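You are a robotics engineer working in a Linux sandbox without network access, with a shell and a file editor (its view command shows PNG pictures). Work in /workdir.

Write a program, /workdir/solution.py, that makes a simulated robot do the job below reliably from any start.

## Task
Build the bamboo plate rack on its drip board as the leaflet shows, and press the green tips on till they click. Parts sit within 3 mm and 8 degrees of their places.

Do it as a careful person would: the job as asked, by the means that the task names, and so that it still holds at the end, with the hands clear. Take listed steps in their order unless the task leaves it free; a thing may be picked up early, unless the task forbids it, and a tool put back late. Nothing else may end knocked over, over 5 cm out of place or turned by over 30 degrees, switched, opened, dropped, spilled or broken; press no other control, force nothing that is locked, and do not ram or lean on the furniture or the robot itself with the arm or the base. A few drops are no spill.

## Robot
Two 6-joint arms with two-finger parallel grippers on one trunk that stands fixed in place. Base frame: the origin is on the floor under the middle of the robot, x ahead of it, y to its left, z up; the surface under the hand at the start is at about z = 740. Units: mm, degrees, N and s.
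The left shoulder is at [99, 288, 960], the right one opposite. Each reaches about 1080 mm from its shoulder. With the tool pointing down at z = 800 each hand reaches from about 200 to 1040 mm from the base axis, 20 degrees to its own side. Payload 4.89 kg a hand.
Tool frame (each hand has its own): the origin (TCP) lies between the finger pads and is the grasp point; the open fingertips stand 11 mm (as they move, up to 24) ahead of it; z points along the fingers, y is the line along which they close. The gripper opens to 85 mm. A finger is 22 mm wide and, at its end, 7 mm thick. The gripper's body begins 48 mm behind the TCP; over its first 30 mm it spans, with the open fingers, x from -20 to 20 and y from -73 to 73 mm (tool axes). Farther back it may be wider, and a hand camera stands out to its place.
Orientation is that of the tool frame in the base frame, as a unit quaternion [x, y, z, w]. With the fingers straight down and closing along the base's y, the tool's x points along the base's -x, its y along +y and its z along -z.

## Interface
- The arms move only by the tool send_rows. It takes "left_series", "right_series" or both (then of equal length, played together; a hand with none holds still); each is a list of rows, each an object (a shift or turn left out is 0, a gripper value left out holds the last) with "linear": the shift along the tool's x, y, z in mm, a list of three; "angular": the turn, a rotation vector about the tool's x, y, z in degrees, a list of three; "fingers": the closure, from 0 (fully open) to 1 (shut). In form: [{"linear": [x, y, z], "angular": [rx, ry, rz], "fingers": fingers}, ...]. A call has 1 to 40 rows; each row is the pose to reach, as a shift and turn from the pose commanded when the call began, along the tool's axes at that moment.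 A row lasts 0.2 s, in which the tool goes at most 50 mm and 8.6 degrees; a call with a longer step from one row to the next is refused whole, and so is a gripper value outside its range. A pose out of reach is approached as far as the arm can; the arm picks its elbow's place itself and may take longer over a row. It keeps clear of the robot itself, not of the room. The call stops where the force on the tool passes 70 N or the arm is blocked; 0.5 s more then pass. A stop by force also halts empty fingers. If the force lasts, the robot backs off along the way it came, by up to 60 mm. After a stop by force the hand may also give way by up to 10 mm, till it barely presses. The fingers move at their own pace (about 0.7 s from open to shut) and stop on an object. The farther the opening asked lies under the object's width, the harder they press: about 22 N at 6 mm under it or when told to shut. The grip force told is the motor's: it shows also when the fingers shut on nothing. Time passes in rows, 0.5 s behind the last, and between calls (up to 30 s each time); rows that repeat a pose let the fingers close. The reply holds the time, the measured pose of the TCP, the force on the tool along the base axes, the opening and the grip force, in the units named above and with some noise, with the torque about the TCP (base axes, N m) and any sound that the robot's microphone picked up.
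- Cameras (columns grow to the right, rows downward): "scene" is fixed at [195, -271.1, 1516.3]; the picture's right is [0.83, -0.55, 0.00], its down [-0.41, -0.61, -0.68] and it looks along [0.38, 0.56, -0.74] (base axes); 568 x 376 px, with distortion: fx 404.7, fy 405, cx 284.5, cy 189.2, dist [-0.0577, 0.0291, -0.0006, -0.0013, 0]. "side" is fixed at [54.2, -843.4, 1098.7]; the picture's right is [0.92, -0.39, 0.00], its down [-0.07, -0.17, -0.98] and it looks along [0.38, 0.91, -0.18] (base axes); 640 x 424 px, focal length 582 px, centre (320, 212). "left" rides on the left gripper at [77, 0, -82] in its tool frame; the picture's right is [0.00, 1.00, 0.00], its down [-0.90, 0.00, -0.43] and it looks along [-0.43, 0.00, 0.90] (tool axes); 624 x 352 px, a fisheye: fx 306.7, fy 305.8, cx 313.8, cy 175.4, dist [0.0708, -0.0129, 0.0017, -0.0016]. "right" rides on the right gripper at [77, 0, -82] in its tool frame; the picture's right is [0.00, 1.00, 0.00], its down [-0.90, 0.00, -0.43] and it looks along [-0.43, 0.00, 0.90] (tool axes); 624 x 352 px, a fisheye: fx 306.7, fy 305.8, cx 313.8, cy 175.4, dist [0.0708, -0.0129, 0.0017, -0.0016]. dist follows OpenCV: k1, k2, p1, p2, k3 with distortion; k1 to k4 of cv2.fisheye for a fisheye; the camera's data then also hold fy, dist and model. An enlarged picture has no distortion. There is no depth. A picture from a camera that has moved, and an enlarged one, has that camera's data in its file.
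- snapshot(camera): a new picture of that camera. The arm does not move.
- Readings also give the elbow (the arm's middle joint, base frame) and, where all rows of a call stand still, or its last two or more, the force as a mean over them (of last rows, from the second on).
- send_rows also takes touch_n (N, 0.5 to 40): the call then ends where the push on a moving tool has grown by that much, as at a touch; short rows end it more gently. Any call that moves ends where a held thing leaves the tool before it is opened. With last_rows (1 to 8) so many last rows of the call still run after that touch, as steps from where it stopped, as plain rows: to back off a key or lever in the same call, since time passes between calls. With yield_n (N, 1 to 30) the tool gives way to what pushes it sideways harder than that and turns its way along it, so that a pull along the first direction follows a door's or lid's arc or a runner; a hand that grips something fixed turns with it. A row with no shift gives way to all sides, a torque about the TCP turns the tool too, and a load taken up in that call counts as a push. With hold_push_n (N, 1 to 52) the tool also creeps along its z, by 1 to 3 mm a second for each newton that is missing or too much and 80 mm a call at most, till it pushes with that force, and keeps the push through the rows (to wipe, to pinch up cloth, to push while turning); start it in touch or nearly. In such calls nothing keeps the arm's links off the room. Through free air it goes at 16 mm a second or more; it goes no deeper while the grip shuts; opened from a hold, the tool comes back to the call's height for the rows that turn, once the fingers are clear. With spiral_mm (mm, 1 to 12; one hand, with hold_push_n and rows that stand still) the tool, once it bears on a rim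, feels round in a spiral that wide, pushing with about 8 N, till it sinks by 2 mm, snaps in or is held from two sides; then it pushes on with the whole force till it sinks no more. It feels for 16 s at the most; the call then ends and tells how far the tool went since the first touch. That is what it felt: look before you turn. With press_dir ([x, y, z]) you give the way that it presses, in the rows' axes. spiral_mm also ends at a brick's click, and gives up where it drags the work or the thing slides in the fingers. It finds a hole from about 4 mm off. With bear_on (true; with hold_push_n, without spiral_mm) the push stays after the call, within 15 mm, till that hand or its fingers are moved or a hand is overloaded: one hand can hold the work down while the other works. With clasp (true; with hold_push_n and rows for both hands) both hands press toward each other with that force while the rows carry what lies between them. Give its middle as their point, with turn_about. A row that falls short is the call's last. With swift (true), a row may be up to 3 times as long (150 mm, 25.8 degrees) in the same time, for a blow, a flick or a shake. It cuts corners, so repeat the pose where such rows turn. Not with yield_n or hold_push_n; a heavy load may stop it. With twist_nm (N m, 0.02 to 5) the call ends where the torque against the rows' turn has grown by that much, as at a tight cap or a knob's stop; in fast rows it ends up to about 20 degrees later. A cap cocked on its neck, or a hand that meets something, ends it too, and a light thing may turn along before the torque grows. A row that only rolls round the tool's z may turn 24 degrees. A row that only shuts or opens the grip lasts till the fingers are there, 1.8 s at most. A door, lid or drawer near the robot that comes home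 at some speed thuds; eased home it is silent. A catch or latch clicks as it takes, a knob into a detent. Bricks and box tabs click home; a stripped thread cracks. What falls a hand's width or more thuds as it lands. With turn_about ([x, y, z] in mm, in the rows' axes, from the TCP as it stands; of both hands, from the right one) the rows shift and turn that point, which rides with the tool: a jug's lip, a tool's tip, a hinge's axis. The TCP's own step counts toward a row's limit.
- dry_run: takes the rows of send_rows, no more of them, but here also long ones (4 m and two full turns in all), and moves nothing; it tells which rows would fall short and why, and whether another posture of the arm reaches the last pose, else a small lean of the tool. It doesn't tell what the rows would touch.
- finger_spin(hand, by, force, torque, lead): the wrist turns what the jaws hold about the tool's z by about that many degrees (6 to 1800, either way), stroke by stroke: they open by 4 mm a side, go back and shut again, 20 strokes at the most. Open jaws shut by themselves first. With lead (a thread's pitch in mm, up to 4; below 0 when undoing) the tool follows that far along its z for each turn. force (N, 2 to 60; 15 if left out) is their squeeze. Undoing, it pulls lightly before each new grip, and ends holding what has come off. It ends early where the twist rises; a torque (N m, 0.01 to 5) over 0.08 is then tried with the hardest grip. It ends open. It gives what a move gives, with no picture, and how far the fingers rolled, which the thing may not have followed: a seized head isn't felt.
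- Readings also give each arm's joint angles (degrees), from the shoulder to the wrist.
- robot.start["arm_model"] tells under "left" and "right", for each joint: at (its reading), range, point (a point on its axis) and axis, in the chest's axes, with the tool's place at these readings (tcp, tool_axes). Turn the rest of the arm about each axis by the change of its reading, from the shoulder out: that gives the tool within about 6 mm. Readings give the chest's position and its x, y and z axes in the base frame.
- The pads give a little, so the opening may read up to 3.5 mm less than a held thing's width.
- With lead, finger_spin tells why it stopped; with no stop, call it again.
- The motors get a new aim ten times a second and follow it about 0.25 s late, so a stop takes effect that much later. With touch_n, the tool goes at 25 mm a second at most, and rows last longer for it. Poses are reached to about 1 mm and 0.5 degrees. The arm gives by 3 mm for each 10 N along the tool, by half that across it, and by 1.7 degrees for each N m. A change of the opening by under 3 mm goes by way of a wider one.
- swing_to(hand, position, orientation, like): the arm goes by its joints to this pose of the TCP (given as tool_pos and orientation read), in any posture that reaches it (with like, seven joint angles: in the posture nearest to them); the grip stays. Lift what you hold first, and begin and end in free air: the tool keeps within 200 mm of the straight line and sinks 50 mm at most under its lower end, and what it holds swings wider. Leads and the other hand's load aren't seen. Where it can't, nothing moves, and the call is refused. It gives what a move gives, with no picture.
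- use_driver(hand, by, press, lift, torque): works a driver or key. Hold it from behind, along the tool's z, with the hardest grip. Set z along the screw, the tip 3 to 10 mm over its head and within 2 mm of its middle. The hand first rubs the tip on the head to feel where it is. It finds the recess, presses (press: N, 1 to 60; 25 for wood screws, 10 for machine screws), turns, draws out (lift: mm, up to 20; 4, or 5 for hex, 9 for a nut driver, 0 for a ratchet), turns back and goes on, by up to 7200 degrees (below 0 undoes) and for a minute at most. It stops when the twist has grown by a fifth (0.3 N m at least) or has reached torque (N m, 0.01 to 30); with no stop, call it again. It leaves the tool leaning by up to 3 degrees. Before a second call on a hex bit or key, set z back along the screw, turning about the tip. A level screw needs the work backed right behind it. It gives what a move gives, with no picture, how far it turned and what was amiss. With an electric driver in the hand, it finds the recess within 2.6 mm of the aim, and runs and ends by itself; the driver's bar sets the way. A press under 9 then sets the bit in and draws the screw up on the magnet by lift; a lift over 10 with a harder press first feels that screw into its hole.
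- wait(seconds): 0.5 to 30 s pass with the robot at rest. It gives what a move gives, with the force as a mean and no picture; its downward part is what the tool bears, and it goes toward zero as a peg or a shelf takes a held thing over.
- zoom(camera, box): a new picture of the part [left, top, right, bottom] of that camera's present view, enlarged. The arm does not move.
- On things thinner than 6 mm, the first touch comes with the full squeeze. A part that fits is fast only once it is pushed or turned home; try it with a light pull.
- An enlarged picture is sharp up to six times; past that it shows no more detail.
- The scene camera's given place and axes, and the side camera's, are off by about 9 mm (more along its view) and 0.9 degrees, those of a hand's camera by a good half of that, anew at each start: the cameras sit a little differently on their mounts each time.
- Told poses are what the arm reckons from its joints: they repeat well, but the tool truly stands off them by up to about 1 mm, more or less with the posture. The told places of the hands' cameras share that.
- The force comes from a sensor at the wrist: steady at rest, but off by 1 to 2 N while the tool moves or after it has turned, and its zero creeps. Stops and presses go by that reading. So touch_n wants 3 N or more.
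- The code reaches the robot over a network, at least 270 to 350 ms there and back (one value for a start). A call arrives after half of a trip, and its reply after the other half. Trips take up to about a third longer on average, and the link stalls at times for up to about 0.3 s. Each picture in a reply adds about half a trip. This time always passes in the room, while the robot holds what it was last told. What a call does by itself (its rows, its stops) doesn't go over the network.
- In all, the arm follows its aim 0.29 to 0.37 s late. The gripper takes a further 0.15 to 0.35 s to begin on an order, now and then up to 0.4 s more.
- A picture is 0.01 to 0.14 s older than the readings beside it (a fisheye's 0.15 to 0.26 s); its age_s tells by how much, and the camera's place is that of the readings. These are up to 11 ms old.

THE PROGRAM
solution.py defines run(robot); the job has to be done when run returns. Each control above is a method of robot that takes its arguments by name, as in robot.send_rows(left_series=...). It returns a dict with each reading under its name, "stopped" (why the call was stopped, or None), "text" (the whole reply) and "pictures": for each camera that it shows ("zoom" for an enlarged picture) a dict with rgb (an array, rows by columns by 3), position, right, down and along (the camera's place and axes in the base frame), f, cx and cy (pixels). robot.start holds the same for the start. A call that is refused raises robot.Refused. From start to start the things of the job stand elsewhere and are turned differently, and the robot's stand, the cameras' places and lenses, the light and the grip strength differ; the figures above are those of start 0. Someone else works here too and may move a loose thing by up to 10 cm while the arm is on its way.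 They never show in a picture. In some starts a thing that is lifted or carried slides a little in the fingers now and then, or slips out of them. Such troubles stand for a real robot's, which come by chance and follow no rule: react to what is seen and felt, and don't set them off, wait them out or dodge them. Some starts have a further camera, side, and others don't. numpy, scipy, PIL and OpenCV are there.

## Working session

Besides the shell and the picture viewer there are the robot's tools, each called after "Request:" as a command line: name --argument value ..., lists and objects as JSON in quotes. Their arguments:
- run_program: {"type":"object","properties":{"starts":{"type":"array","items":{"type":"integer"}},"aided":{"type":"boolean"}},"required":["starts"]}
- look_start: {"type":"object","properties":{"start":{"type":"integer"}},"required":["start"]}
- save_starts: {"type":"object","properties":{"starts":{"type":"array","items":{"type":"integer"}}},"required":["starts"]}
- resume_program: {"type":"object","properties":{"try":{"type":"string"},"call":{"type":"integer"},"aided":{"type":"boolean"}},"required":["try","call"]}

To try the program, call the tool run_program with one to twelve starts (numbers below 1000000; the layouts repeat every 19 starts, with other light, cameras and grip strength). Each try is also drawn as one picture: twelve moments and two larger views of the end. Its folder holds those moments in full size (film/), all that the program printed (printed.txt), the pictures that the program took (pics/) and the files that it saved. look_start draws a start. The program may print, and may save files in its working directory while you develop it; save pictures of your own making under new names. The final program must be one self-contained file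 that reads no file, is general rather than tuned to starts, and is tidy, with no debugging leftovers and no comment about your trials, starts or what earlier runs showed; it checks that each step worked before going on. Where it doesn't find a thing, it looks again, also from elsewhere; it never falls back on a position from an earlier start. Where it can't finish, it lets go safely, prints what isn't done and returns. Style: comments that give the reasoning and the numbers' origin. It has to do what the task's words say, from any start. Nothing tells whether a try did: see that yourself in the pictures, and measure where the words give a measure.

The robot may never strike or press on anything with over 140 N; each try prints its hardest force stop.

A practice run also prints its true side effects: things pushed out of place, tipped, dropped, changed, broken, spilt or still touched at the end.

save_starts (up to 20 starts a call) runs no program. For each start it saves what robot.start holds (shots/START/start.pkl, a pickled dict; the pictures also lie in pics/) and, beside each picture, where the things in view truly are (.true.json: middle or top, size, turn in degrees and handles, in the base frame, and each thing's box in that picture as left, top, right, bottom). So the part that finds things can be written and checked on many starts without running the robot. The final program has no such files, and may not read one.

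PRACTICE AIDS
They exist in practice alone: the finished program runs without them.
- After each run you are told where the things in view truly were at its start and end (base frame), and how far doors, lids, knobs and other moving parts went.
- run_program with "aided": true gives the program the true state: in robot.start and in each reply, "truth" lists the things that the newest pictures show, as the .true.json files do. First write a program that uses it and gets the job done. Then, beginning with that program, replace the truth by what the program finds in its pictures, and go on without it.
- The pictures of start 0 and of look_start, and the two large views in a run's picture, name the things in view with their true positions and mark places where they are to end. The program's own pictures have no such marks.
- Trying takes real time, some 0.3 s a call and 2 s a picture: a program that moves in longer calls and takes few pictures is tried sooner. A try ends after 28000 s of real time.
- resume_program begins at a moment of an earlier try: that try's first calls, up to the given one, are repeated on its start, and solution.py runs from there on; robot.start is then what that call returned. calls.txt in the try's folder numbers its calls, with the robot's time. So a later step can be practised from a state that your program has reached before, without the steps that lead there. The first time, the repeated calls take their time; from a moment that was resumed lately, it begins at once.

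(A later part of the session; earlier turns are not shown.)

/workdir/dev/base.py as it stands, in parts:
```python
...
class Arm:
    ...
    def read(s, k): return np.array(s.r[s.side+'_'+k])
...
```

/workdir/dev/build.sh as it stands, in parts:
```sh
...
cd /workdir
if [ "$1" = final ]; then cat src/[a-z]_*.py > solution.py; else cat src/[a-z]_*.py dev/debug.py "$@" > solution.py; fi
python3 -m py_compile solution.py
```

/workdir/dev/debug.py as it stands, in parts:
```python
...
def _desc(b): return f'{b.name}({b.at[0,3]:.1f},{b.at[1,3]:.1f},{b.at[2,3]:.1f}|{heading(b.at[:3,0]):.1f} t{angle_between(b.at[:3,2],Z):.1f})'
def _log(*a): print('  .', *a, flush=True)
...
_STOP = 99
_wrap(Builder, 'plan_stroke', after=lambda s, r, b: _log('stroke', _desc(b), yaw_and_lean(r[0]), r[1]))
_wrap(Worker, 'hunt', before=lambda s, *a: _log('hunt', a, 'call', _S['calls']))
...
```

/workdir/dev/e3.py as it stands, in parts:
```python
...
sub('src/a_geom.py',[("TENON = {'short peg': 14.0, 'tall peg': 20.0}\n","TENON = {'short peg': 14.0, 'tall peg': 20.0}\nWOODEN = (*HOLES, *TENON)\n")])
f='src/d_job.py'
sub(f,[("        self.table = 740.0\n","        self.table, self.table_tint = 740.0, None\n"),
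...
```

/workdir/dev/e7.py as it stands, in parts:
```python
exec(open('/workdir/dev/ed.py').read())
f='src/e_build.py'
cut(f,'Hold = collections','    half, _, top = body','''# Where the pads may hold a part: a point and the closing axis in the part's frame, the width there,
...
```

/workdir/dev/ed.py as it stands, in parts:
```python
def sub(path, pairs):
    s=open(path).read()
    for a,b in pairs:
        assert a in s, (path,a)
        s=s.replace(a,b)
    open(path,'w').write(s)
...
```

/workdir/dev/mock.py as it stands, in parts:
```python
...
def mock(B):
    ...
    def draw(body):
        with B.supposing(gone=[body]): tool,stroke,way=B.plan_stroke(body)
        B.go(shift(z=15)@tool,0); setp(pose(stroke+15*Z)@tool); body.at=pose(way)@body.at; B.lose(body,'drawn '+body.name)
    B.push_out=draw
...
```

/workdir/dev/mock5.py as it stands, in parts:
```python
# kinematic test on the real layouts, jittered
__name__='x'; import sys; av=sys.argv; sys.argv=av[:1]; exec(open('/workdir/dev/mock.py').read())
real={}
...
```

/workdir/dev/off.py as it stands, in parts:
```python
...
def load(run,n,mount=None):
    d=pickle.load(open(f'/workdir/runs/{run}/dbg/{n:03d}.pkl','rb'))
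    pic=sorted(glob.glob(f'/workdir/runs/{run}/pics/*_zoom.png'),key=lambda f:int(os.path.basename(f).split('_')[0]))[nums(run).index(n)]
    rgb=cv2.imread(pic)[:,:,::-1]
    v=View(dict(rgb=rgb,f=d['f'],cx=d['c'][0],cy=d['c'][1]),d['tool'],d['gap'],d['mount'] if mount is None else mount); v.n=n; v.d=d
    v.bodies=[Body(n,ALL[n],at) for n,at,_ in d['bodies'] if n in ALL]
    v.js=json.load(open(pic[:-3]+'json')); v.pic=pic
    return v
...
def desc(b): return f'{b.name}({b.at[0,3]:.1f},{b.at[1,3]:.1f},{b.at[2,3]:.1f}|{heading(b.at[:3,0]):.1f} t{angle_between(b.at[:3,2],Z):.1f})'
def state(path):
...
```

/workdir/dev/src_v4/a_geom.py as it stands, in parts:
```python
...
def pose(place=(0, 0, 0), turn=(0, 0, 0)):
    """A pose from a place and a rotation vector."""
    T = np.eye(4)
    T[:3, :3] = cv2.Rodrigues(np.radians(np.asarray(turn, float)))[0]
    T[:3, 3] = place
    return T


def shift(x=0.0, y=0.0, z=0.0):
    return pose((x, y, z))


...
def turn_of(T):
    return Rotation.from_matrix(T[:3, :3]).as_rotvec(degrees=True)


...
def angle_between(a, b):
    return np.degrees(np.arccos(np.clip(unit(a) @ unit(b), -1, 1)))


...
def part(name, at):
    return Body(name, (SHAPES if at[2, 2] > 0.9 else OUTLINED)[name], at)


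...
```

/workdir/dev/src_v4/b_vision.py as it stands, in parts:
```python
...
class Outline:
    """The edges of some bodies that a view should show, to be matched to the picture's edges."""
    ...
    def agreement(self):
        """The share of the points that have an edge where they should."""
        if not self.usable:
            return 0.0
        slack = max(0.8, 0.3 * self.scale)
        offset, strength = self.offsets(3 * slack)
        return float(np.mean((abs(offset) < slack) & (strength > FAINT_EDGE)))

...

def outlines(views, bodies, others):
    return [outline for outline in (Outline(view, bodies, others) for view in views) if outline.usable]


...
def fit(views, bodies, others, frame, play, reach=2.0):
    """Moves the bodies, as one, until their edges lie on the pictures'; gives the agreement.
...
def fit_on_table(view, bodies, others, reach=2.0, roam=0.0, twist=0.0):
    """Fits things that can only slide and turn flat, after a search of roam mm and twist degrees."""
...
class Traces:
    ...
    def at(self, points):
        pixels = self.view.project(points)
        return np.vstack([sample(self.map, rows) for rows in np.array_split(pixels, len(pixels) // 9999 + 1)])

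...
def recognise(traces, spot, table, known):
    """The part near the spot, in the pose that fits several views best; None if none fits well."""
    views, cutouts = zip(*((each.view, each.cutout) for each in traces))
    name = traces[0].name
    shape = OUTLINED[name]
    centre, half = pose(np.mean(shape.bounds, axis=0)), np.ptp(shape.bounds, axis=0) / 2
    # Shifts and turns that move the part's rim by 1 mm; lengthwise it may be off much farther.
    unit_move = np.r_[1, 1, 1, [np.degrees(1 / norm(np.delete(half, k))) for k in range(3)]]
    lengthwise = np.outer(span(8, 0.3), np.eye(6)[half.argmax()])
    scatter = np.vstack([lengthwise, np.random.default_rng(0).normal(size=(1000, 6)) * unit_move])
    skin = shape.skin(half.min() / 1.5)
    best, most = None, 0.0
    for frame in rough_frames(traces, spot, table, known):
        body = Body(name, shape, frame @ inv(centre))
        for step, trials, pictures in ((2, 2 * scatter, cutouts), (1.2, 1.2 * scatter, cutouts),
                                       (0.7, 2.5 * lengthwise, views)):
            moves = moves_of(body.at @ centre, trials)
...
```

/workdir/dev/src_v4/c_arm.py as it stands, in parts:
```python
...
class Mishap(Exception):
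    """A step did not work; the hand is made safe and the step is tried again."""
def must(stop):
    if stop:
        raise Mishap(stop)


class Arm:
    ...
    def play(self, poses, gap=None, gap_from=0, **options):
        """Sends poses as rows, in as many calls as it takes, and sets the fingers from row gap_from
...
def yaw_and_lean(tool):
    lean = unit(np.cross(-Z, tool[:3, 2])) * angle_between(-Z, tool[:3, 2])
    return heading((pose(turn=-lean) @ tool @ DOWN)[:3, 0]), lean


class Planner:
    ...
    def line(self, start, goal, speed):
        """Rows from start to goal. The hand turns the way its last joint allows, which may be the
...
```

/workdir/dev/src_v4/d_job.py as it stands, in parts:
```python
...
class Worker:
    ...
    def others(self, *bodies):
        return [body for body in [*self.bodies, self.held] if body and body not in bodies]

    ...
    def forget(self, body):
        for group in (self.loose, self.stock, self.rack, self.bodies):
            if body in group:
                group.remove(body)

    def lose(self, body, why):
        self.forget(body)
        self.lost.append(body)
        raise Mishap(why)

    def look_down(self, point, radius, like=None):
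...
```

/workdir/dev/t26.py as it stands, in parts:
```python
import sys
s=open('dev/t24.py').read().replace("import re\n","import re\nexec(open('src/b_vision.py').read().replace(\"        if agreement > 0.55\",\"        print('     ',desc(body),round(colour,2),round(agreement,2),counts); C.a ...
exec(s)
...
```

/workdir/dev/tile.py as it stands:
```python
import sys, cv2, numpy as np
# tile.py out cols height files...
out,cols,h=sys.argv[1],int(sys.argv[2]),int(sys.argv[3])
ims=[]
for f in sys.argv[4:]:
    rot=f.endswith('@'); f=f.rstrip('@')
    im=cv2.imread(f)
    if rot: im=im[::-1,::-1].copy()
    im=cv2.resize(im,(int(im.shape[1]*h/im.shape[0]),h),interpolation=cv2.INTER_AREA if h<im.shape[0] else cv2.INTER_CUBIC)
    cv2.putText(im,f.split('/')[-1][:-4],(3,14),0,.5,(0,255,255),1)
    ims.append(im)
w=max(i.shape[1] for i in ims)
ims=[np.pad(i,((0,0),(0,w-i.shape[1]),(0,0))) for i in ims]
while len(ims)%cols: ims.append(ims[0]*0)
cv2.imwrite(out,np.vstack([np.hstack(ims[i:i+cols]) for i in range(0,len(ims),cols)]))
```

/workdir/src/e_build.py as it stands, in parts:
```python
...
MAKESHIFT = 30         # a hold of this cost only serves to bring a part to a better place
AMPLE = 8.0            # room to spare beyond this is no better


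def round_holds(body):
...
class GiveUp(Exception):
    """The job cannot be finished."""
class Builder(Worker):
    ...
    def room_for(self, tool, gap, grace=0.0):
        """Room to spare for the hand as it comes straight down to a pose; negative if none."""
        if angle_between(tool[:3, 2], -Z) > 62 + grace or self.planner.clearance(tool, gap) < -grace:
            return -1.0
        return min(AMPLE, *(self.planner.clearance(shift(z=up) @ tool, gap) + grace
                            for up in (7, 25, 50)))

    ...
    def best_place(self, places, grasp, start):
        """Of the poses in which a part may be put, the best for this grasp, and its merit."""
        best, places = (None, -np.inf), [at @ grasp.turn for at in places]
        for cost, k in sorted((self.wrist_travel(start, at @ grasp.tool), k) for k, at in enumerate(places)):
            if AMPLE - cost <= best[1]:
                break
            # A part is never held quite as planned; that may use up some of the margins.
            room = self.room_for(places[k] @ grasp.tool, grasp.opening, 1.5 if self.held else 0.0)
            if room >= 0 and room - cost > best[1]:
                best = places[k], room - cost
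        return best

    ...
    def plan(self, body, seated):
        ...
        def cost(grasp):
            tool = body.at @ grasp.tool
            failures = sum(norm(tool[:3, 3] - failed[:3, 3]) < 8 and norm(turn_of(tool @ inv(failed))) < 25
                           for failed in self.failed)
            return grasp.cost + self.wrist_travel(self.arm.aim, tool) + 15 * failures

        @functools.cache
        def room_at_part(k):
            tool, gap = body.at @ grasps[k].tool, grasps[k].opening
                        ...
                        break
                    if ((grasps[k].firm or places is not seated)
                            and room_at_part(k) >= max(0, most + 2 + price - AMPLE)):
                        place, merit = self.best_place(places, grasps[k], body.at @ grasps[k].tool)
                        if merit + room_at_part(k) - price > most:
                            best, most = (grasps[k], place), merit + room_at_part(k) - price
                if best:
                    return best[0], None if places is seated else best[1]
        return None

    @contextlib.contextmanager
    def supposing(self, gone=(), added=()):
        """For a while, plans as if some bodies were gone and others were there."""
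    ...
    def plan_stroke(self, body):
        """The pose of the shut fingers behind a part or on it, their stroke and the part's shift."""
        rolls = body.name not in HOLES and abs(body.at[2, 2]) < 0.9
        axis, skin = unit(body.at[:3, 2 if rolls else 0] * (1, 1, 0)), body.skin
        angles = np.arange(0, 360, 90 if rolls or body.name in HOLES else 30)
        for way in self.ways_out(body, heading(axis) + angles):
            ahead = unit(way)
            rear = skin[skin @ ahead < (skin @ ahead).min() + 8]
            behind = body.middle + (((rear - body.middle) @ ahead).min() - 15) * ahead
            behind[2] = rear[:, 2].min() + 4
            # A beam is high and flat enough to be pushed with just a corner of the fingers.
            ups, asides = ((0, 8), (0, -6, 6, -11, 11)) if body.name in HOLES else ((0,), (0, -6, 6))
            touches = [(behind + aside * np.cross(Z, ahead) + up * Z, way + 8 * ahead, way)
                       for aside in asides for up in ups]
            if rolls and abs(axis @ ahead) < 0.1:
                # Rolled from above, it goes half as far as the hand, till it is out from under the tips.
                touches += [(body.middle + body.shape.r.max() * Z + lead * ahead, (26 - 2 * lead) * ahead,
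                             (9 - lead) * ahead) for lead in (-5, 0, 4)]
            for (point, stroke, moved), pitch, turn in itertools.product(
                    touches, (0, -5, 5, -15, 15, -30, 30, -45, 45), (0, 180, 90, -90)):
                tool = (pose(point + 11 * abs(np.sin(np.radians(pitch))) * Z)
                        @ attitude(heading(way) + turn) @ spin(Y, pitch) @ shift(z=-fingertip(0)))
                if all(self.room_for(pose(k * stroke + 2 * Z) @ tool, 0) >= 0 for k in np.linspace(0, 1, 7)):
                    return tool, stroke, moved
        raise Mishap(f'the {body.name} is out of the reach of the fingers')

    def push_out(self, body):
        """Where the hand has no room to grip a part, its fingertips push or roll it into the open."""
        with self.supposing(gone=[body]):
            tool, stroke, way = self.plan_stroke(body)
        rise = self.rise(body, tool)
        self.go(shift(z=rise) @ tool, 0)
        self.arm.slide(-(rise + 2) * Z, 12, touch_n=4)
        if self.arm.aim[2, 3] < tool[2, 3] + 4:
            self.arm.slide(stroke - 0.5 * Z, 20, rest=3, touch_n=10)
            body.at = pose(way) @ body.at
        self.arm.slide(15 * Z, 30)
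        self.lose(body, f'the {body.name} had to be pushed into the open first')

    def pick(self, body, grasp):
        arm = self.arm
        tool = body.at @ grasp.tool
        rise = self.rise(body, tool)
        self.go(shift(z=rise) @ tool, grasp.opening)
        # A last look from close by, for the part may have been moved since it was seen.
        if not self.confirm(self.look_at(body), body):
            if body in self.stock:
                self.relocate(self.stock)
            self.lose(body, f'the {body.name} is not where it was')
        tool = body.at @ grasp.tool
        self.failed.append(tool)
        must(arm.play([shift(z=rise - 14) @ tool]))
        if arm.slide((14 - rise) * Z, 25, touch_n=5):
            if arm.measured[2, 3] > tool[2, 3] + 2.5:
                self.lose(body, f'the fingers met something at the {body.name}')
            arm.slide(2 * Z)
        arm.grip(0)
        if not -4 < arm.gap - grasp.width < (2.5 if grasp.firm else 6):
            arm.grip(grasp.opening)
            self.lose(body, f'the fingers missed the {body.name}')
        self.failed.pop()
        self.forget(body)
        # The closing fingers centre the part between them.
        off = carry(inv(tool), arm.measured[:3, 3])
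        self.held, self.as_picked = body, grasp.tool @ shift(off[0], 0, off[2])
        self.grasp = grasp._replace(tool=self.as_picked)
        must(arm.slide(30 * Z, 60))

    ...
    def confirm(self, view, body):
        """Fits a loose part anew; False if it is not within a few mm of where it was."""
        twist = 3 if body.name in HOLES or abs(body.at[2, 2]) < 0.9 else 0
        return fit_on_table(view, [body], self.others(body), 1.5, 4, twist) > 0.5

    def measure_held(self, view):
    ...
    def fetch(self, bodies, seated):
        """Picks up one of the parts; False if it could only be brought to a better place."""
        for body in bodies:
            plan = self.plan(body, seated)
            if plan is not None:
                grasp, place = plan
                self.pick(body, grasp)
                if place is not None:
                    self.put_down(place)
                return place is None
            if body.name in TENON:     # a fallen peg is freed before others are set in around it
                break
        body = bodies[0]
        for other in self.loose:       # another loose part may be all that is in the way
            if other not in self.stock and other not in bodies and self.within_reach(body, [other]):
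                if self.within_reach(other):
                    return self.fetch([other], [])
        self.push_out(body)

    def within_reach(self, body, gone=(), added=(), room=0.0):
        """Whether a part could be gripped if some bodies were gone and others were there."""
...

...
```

```bash
cd /workdir && grep -E "fit v(93|111|129|147|165|18[0-9]) |examine|plan " runs/021_start185/log.txt | cut -c1-200 | head -24; grep -E "fit v146 |examine|plan " runs/021_start183/log.txt | cut -c1-200 | head; python3 dev/tile.py /tmp/b.png 2 520 runs/021_start185/dbg/093.jpg runs/021_start183/dbg/146.jpg; python3 - <<'EOF'
import re,glob
# agreement of confirm for non-upright parts
for f in sorted(glob.glob('/workdir/runs/02[01]*/log.txt')+glob.glob('/workdir/runs/019*/log.txt')):
    L=open(f).read().split('\n'); out=[]
    for i,l in enumerate(L):
        if l.startswith('  . plan ') and 'NONE' not in l:
            for j in range(i+1,min(i+5,len(L))):
                m=re.match(r'  \. fit v(\d+) (\w+ ?\w*)\(.* t([\d.]+)\) x1 agree ([\d.]+)',L[j])
                if m:
                    if float(m[3])>25 or float(m[4])<.6: out.append(f'{m[2].split()[-1]}t{float(m[3]):.0f}:{m[4]}')
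                    break
    print(f[14:26],*out)
EOF
```

```text
  . plan cross bar(741.7,451.0,739.7|-170.7 t0.0) w65.4 cost 13 yaw -81 lean [10.  2.] at [-0.   2.6 30.5] to seat
  . plan cross bar(746.2,526.3,739.7|-179.9 t0.0) w65.4 cost 19 yaw -90 lean [30.  0.] at [ 0.   1.8 32. ] to seat
  . examine cross bar [696.5, 255.8, 754.7] call 89 cross bar(696.5,248.6,759.0|-7.8 t84.1)
  . plan cross bar(696.5,248.6,759.0|-7.8 t84.1) w65.4 cost 42 yaw -98 lean [-24.   3.] at [  0.  -13.9  29.7] to cross bar(494.1,275.3,739.7|-60.0 t0.0)
  . fit v93 cross bar(696.2,248.1,759.0|-7.7 t84.1) x1 agree 0.42 moved [0.27 0.12 0.  ] [ 0.   -0.    0.13]
  . examine cross bar [697.2, 255.1, 754.7] call 107 cross bar(696.5,249.3,757.6|-7.8 t81.5)
  . plan cross bar(696.5,249.3,757.6|-7.8 t81.5) w65.4 cost 42 yaw -98 lean [-21.   3.] at [  0.  -13.9  29.7] to cross bar(494.1,275.3,739.7|-60.0 t0.0)
  . fit v111 cross bar(696.1,247.9,757.6|-8.6 t81.5) x1 agree 0.43 moved [-0.23 -0.02 -0.  ] [0.   0.   0.45]
  . examine cross bar [697.5, 254.9, 754.7] call 125 cross bar(696.4,248.6,758.9|-7.9 t84.0)
  . plan cross bar(696.4,248.6,758.9|-7.9 t84.0) w65.4 cost 42 yaw -98 lean [-24.   3.] at [  0.  -13.9  29.7] to cross bar(494.1,275.3,739.7|-60.0 t0.0)
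  . fit v129 cross bar(696.4,247.8,758.9|-7.7 t84.0) x1 agree 0.41 moved [-0.09 -0.15  0.  ] [-0.   -0.    0.19]
  . examine cross bar [697.3, 255.1, 754.7] call 143 cross bar(696.6,248.7,758.4|-7.8 t83.6)
  . plan cross bar(696.6,248.7,758.4|-7.8 t83.6) w65.4 cost 42 yaw -98 lean [-23.   3.] at [  0.  -13.9  29.7] to cross bar(494.1,275.3,739.7|-60.0 t0.0)
  . fit v147 cross bar(696.1,247.6,758.4|-7.7 t83.6) x1 agree 0.46 moved [ 0.22  0.19 -0.  ] [0.   0.   0.18]
  . examine cross bar [697.7, 255.0, 754.7] call 161 cross bar(696.5,248.9,758.6|-7.8 t83.5)
  . plan cross bar(696.5,248.9,758.6|-7.8 t83.5) w65.4 cost 42 yaw -98 lean [-23.   3.] at [  0.  -13.9  29.7] to cross bar(494.1,275.3,739.7|-60.0 t0.0)
  . fit v165 cross bar(696.3,247.7,758.6|-7.9 t83.5) x1 agree 0.41 moved [-0.27  0.15 -0.  ] [ 0.    0.   -0.03]
  . examine cross bar [697.7, 255.1, 754.7] call 179 cross bar(696.6,249.0,758.2|-7.8 t83.6)
  . plan cross bar(696.6,249.0,758.2|-7.8 t83.6) w65.4 cost 42 yaw -98 lean [-23.   3.] at [  0.  -13.9  29.7] to cross bar(494.1,275.3,739.7|-60.0 t0.0)
  . fit v183 cross bar(696.3,247.4,758.2|-7.7 t83.6) x1 agree 0.52 moved [-0.32 -0.91 -0.  ] [ 0.   -0.    0.12]
  . plan cross bar(494.1,275.3,739.7|-60.0 t0.0) w18 cost 3 yaw -60 lean [9. 5.] at [ 3.2  0.  28. ] to seat
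  . plan long rail(476.7,376.5,739.7|-164.3 t0.0) w18 cost 0 yaw 16 lean [ 0. -0.] at [-0.   0.  26.4] to seat
  . plan long rail(436.2,172.5,739.7|-176.9 t0.0) w18 cost 0 yaw 3 lean [ 0. -0.] at [ 0.   0.  26.4] to seat
  . examine long rail [573.7, 282.0, 754.7] call 254 long rail(571.5,301.2,746.1|70.5 t44.4)
  . plan cross bar(793.3,259.7,740.1|95.8 t0.0) w65.4 cost 10 yaw 6 lean [ 0. -0.] at [-0.   0.  28.9] to seat
  . plan cross bar(645.3,616.1,740.1|168.0 t0.0) w65.4 cost 21 yaw -102 lean [37. -8.] at [ 0.   3.1 32. ] to seat
  . examine cross bar [658.7, 450.8, 755.1] call 79 cross bar(658.1,455.1,760.4|-5.4 t0.2)
  . plan cross bar(658.1,455.1,760.4|-5.4 t0.2) w18 cost 3 yaw 175 lean [ -1. -10.] at [-3.1  0.  28. ] to seat
  . plan long rail(529.7,385.0,740.1|-103.2 t0.0) w18 cost 0 yaw 77 lean [ 0. -0.] at [-0.  -0.  26.4] to seat
  . plan long rail(373.0,468.6,740.1|99.9 t0.0) w18 cost 0 yaw 100 lean [ 0. -0.] at [-0.   0.  26.4] to seat
  . examine long rail [558.1, 348.0, 755.1] call 143 long rail(547.2,364.4,750.4|-93.5 t94.7)
  . plan long rail(547.2,364.4,750.4|-93.5 t94.7) w21 cost 79 yaw -92 lean [30. -7.] at [  2.9 -24.8   5.6] to long rail(345.4,254.4,838.1|160.0 t90.0)
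  . fit v146 long rail(547.1,363.5,750.4|-93.6 t94.7) x1 agree 0.28 moved [-0.07  0.43 -0.  ] [ 0.  0. -0.]
  . examine long rail [559.5, 379.6, 755.1] call 160 long rail(569.9,362.6,749.9|86.5 t90.1)
019_start154 railt90:0.82 railt90:0.92 railt98:0.87 railt90:0.80
019_start155
019_start157
019_start160
019_start163
019_start165
019_start166 tipt0:0.00 pott0:0.57
019_start167
019_start169
019_start170
020_start171 railt38:0.95 pegt60:0.37 pegt90:0.89 pott180:1.00 pott180:1.00 pott180:1.00 pott180:0.97 pott180:0.96 pott180:1.00 pott180:0.98 pott90:0.85
020_start174 railt0:0.00 pegt60:0.36 pegt90:0.93 pegt90:0.96 pegt92:0.81 pott89:0.74
020_start176 pegt63:0.55
020_start178 pegt90:0.85 pegt90:0.93 pegt90:0.95 pegt90:0.97 pegt90:0.66 pegt90:0.85 pegt91:0.96 tipt0:0.00 tipt90:0.78 tipt151:0.83 tipt90:0.83 tipt156:0.44
020_start180 bart0:0.01 tipt180:0.80 tipt90:0.86
020_start184 pegt90:0.96 pegt90:0.90 pegt90:0.87 pegt74:0.95 pegt90:0.97
020_start186 pegt67:0.75 pegt90:0.94 pegt60:0.45 pegt90:0.94 pegt95:0.86 pegt60:0.51 pegt90:0.90 pegt90:0.95
020_start188 railt53:0.86 railt90:0.90 railt90:0.91 railt90:0.90 railt90:0.82 railt90:0.86 railt90:0.83 railt90:0.88 railt90:0.84 railt90:0.88 railt90:0.84 railt90:0.88 railt90:0.85
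021_start172 bart90:0.84 bart0:0.00 railt38:0.83
021_start173 bart30:0.95
021_start175 bart90:0.76 railt5:0.03
021_start177 bart0:0.05
021_start179
021_start181
021_start183 railt95:0.28 railt90:0.53 railt90:0.96
021_start185 bart84:0.42 bart82:0.43 bart84:0.41 bart84:0.46 bart84:0.41 bart84:0.52 railt44:0.97
021_start187 bart90:0.99 bart90:0.98
021_start188
```

View /tmp/b.png

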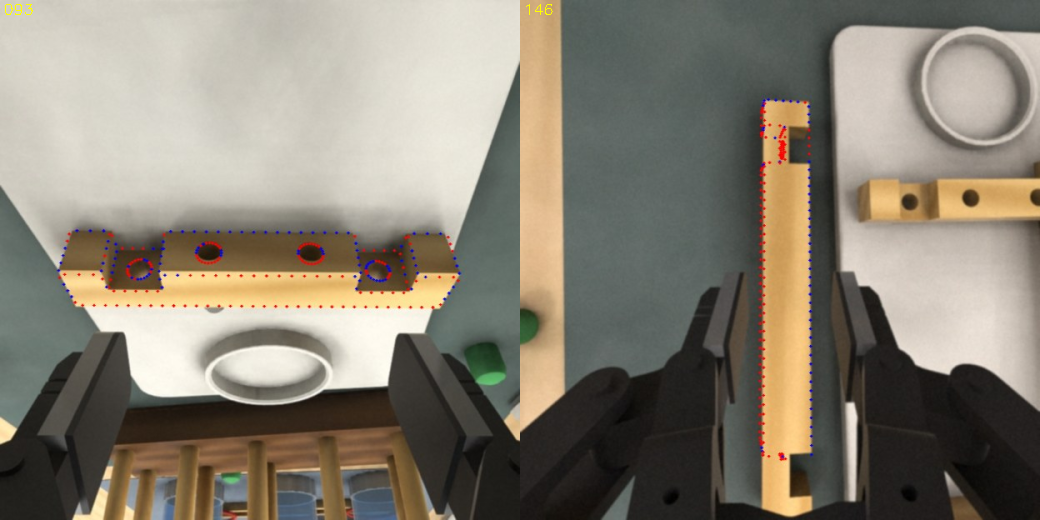

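```bash
cd /workdir && python3 - <<'EOF'
exec(open('dev/ed.py').read())
sub('src/b_vision.py',[("""    centre, half = pose(np.mean(shape.bounds, axis=0)), np.ptp(shape.bounds, axis=0) / 2
    # Shifts and turns that move the part's rim by 1 mm; lengthwise it may be off much farther.
    unit_move = np.r_[1, 1, 1, [np.degrees(1 / norm(np.delete(half, k))) for k in range(3)]]
    lengthwise""","""    centre, half = pose(np.mean(shape.bounds, axis=0)), np.ptp(shape.bounds, axis=0) / 2
    unit_move = millimetre_moves(shape)
    # Lengthwise, a rough pose may be off much farther than in any other way.
    lengthwise"""),
("""def outlines(views, bodies, others):""",'''def millimetre_moves(shape):
    """Three shifts, and three turns about its middle, each of which moves a shape's rim by 1 mm."""
    half = np.ptp(shape.bounds, axis=0) / 2
    return np.r_[1, 1, 1, [np.degrees(1 / norm(np.delete(half, k))) for k in range(3)]]


def outlines(views, bodies, others):''')])
sub('src/e_build.py',[("""        return fit_on_table(view, [body], self.others(body), 1.5, 4, twist) > 0.5
""","""        merit = fit_on_table(view, [body], self.others(body), 1.5, 4, twist)
        if 0.3 < merit <= 0.5:     # a fallen part may lie higher or more tilted than it seemed
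            merit = fit([view], [body], self.others(body), pose(body.middle, turn_of(body.at)),
                        millimetre_moves(body.shape), 1.5)
        return merit > 0.5
""")])
EOF
cat > dev/t31.py <<'EOF'
exec(open('/workdir/dev/off.py').read())
import re
B=state('runs/017_start134/dbg/state_03_97.st')
for f in sorted(glob.glob('/workdir/runs/02[01]*/log.txt')):
    L=open(f).read().split('\n'); run=f.split('/')[3]
    for i,l in enumerate(L):
        if l.startswith('  . plan ') and 'NONE' not in l:
            for j in range(i+1,min(i+5,len(L))):
                m=re.match(r'  \. fit v(\d+) (\w+ ?\w*)\((.*)\|.* t([\d.]+)\) x1 agree ([\d.]+)',L[j])
                if m:
                    if .1<float(m[5])<.56:
                        v=load(run,int(m[1])); p=np.array(eval(m[3])); b=min((x for x in v.bodies if x.name==m[2]),key=lambda x:norm(x.at[:3,3]-p))
                        B.bodies[:]=[x for x in v.bodies if x is not b]; b=part(b.name,b.at); d=desc(b); r=B.confirm(v,b)
                        print(run,m[1],m[5],d,'->',r,desc(b),round(Outline(v,[b],B.bodies).agreement(),2))
                    break
EOF
OMP_NUM_THREADS=1 python3 dev/t31.py
```

```text
020_start171 456 0.37 tall peg(431.8,245.9,745.3|-13.9 t60.0) -> False tall peg(429.7,248.1,745.6|-15.5 t60.1) 0.39
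020_start174 180 0.36 short peg(360.0,154.2,745.0|-26.1 t60.0) -> False short peg(361.1,148.0,744.9|-24.2 t59.5) 0.35
020_start176 350 0.55 short peg(717.5,261.6,750.4|-38.1 t62.9) -> True short peg(718.2,260.9,750.4|-39.9 t62.9) 0.55
020_start178 1223 0.44 tip(793.6,384.9,889.9|82.0 t155.5) -> False tip(793.6,385.5,890.0|83.5 t156.7) 0.45
020_start186 406 0.45 short peg(495.0,364.6,744.9|30.9 t60.0) -> False short peg(495.3,361.1,744.9|29.3 t60.2) 0.42
020_start186 477 0.51 tall peg(498.6,275.9,744.9|-101.6 t60.0) -> True tall peg(499.2,270.9,744.9|-102.8 t60.0) 0.51
021_start183 146 0.28 long rail(547.2,364.4,750.4|-93.5 t94.7) -> False long rail(547.1,363.5,750.4|-93.6 t94.7) 0.28
021_start183 163 0.53 long rail(569.9,362.6,749.9|86.5 t90.1) -> True long rail(569.8,362.7,749.9|86.4 t90.1) 0.53
021_start185 93 0.42 cross bar(696.5,248.6,759.0|-7.8 t84.1) -> True cross bar(696.1,247.7,759.8|-7.8 t90.0) 0.89
021_start185 111 0.43 cross bar(696.5,249.3,757.6|-7.8 t81.5) -> True cross bar(696.3,247.6,759.8|-7.9 t89.9) 0.9
021_start185 129 0.41 cross bar(696.4,248.6,758.9|-7.9 t84.0) -> True cross bar(696.3,247.5,759.9|-7.8 t90.0) 0.88
021_start185 147 0.46 cross bar(696.6,248.7,758.4|-7.8 t83.6) -> True cross bar(696.2,247.6,759.8|-7.8 t90.0) 0.88
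021_start185 165 0.41 cross bar(696.5,248.9,758.6|-7.8 t83.5) -> True cross bar(696.3,247.5,759.8|-7.8 t90.0) 0.9
021_start185 183 0.52 cross bar(696.6,249.0,758.2|-7.8 t83.6) -> True cross bar(696.3,247.4,758.2|-7.7 t83.6) 0.52
```

```bash
cd /workdir && python3 - <<'EOF'
exec(open('dev/ed.py').read())
sub('src/e_build.py',[("""        if 0.3 < merit <= 0.5:     # a fallen part may lie higher or more tilted than it seemed
""","""        # A part that has fallen may lie higher or more tilted than it seemed from afar.
        if 0.3 < merit < 0.75 and angle_between(body.at[:3, 2], Z) > 0.1:
"""),("""        tool = body.at @ grasp.tool
        self.failed.append(tool)
        must(arm.play([shift(z=rise - 14) @ tool]))
""","""        tool = body.at @ grasp.tool
        with self.supposing(gone=[body]):
            if self.room_for(tool, grasp.opening, GRACE) < 0:
                raise Mishap(f'the {body.name} needs another grasp')
        self.failed.append(tool)
        must(arm.play(self.planner.line(arm.aim, shift(z=rise - 14) @ tool, 100)))
"""),("""            # A part is never held quite as planned; that may use up some of the margins.
            room = self.room_for(places[k] @ grasp.tool, grasp.opening, 1.5 if self.held else 0.0)
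""","""            room = self.room_for(places[k] @ grasp.tool, grasp.opening, GRACE if self.held else 0.0)
"""),("""AMPLE = 8.0            # room to spare beyond this is no better
""","""AMPLE = 8.0            # room to spare beyond this is no better
GRACE = 1.5            # no part lies or is held quite as planned; that may use up so much of the margins
""")])
EOF
export OMP_NUM_THREADS=1; (timeout 570 python3 dev/mock2.py 0 30 > /tmp/m1.txt &  timeout 570 python3 dev/mock3.py 100 130 > /tmp/m2.txt; wait); cut -c1-150 /tmp/m1.txt /tmp/m2.txt
```

```text
0 FAIL tip(619.2,436.4,739.6|5.9 t0.0) 146s {'the tip is out of the reach of the fingers': 1}
1 ok tall peg(788.3,280.0,779.0|-135.5 t90.0) 2s 
2 ok tip(626.0,437.8,748.7|54.0 t90.0) 8s {'put down tip': 1}
3 ok tip(445.1,393.6,740.0|-150.4 t0.0) 13s {'put down tip': 1}
4 ok tip(731.1,411.3,748.4|29.1 t90.0) 6s {'put down tip': 1}
5 ok tip(689.9,288.9,758.9|-0.3 t90.0) 6s {'put down tip': 1}
6 ok tall peg(722.4,456.2,746.2|18.6 t90.0) 136s {'drawn tall peg': 2, 'put down tall peg': 1}
7 ok spoon pot(537.0,88.5,824.6|-102.5 t180.0) 35s {'put down spoon pot': 1}
8 ok tip(693.4,478.4,748.4|38.5 t90.0) 6s {'put down tip': 1}
9 FAIL tall peg(668.5,527.2,745.6|-6.0 t90.0) 205s {'the tall peg is out of the reach of the fingers': 1}
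10 ok tip(782.8,233.2,739.9|153.2 t0.0) 1s 
11 ok short peg(771.3,258.5,778.3|46.7 t90.0) 2s 
100 ok long rail(618.5,280.8,750.4|-150.8 t0.0) 1s 
101 ok cross bar(725.9,215.0,759.7|-27.8 t90.0) 3s {'put down cross bar': 1}
102 ok cross bar(777.2,325.3,759.3|167.0 t90.0) 4s {'put down cross bar': 1}
103 ok long rail(557.5,302.2,739.5|37.3 t0.0) 1s 
104 ok long rail(551.8,250.8,748.6|-62.9 t90.0) 16s {'put down long rail': 1}
105 ok cross bar(697.1,305.2,771.0|178.0 t180.0) 12s {'put down cross bar': 1}
106 ok long rail(595.1,272.9,759.7|143.7 t90.0) 17s {'put down long rail': 1}
107 ok cross bar(479.5,433.2,760.2|20.0 t180.0) 8s {'put down cross bar': 1}
108 ok cross bar(453.7,486.1,759.6|27.3 t180.0) 27s {'put down cross bar': 2}
109 ok long rail(634.2,291.4,760.0|39.4 t90.0) 18s {'put down long rail': 1}
110 ok long rail(653.3,245.3,758.9|-16.7 t90.0) 20s {'put down long rail': 1, 'there is no clear way for the hand': 1}
111 ok cross bar(854.3,312.9,759.3|71.1 t90.0) 3s {'put down cross bar': 1}
112 ok cross bar(695.7,318.0,770.8|178.7 t180.0) 11s {'put down cross bar': 1}
113 ok cross bar(591.0,329.5,770.8|120.7 t180.0) 19s {'put down cross bar': 1}
114 ok cross bar(746.0,341.4,770.3|-56.4 t180.0) 16s {'put down cross bar': 1}
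115 ok long rail(749.2,303.8,750.3|42.4 t0.0) 1s 
116 ok cross bar(710.4,444.7,759.3|-144.6 t90.0) 3s {'put down cross bar': 1}
117 ok cross bar(741.8,353.6,758.9|-43.0 t90.0) 2s {'put down cross bar': 1}
118 ok cross bar(520.0,482.4,748.1|153.6 t90.0) 3s {'put down cross bar': 1}
119 ok cross bar(694.3,219.9,759.7|8.6 t90.0) 5s {'put down cross bar': 1}
120 ok cross bar(702.9,501.0,739.6|-157.5 t0.0) 1s 
121 FAIL cross bar(692.4,414.2,749.2|10.8 t90.0) 99s {'put down long rail': 14}
122 ok long rail(479.8,347.0,739.6|50.9 t0.0) 1s 
123 ok cross bar(534.0,447.4,749.2|-67.6 t90.0) 8s {'put down cross bar': 1}
124 ok long rail(512.8,180.0,762.2|125.6 t180.0) 28s {'put down long rail': 1}
125 ok cross bar(642.6,232.8,750.4|42.8 t0.0) 1s 
126 ok cross bar(840.3,476.3,739.9|37.0 t0.0) 3s {'put down cross bar': 1}
127 ok long rail(734.8,256.0,759.7|17.1 t90.0) 19s {'put down long rail': 1}
128 ok long rail(727.8,304.6,760.0|-162.2 t90.0) 15s {'put down long rail': 1}
129 ok long rail(569.8,250.9,740.0|66.6 t0.0) 1s 
```

```bash
cd /workdir && python3 - <<'EOF'
exec(open('dev/ed.py').read())
sub('src/e_build.py',[("""        raise Mishap(f'the {body.name} is out of the reach of the fingers')
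""","""        return None
"""),("""            tool, stroke, way = self.plan_stroke(body)
        rise""","""            plan = self.plan_stroke(body)
        if plan is None:
            self.lose(body, f'the {body.name} is out of the reach of the fingers')
        tool, stroke, way = plan
        rise"""),("""        for other in self.loose:       # another loose part may be all that is in the way
            if other not in self.stock and other not in bodies and self.within_reach(body, [other]):
                if self.within_reach(other):
                    return self.fetch([other], [])
        self.push_out(body)
""","""        # Another loose part may be all that is in the way.
        for other in () if self.within_reach(body) else self.loose:
            if (other not in self.stock and other not in bodies
                    and self.within_reach(body, [other]) and self.within_reach(other)):
                return self.fetch([other], [])
        self.push_out(body)
        return False
"""),("""        self.lose(body, f'the {body.name} had to be pushed into the open first')
""","""        self.mislay(body)
"""),("""            self.forget(body)
            self.lost.append(body)
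""","""            self.mislay(body)
""")])
sub('src/d_job.py',[("""    def lose(self, body, why):
        self.forget(body)
        self.lost.append(body)
        raise Mishap(why)
""",'''    def mislay(self, body):
        """Notes that a part has to be looked for again."""
        self.forget(body)
        self.lost.append(body)

    def lose(self, body, why):
        self.mislay(body)
        raise Mishap(why)
''')])
sub('dev/mock.py',[("""        with B.supposing(gone=[body]): tool,stroke,way=B.plan_stroke(body)
""","""        with B.supposing(gone=[body]): p=B.plan_stroke(body)
        if p is None: print('out of reach'); raise GiveUp('reach '+body.name)
        tool,stroke,way=p
"""),("B.lose(body,'drawn '+body.name)","print('drawn',body.name); B.mislay(body)")])
sub('dev/debug.py',[("_log('stroke', _desc(b), yaw_and_lean(r[0]), r[1])","_log('stroke', _desc(b), r and (r[0][:3,3], yaw_and_lean(r[0]), r[1]))")])
EOF
dev/build.sh; awk 'length>100{n++} length>108{m++} END{print n,m}' src/*.py
export OMP_NUM_THREADS=1; timeout 400 python3 dev/mock3.py 121
(nohup python3 dev/mock.py 14 50 > /tmp/m1.txt 2>&1 &) ; (nohup python3 dev/mock.py 50 86 > /tmp/m2.txt 2>&1 &) ; for s in 2015 2034 2012 2031 2000 2001 2002 2003 2004 2005; do echo -n "$s:$((s%19)) "; done
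```

```text
54 11
121 ok cross bar(692.4,414.2,749.2|10.8 t90.0) 32s {'drawn cross bar': 3, 'put down cross bar': 1}
2015:1 2034:1 2012:17 2031:17 2000:5 2001:6 2002:7 2003:8 2004:9 2005:10 
```

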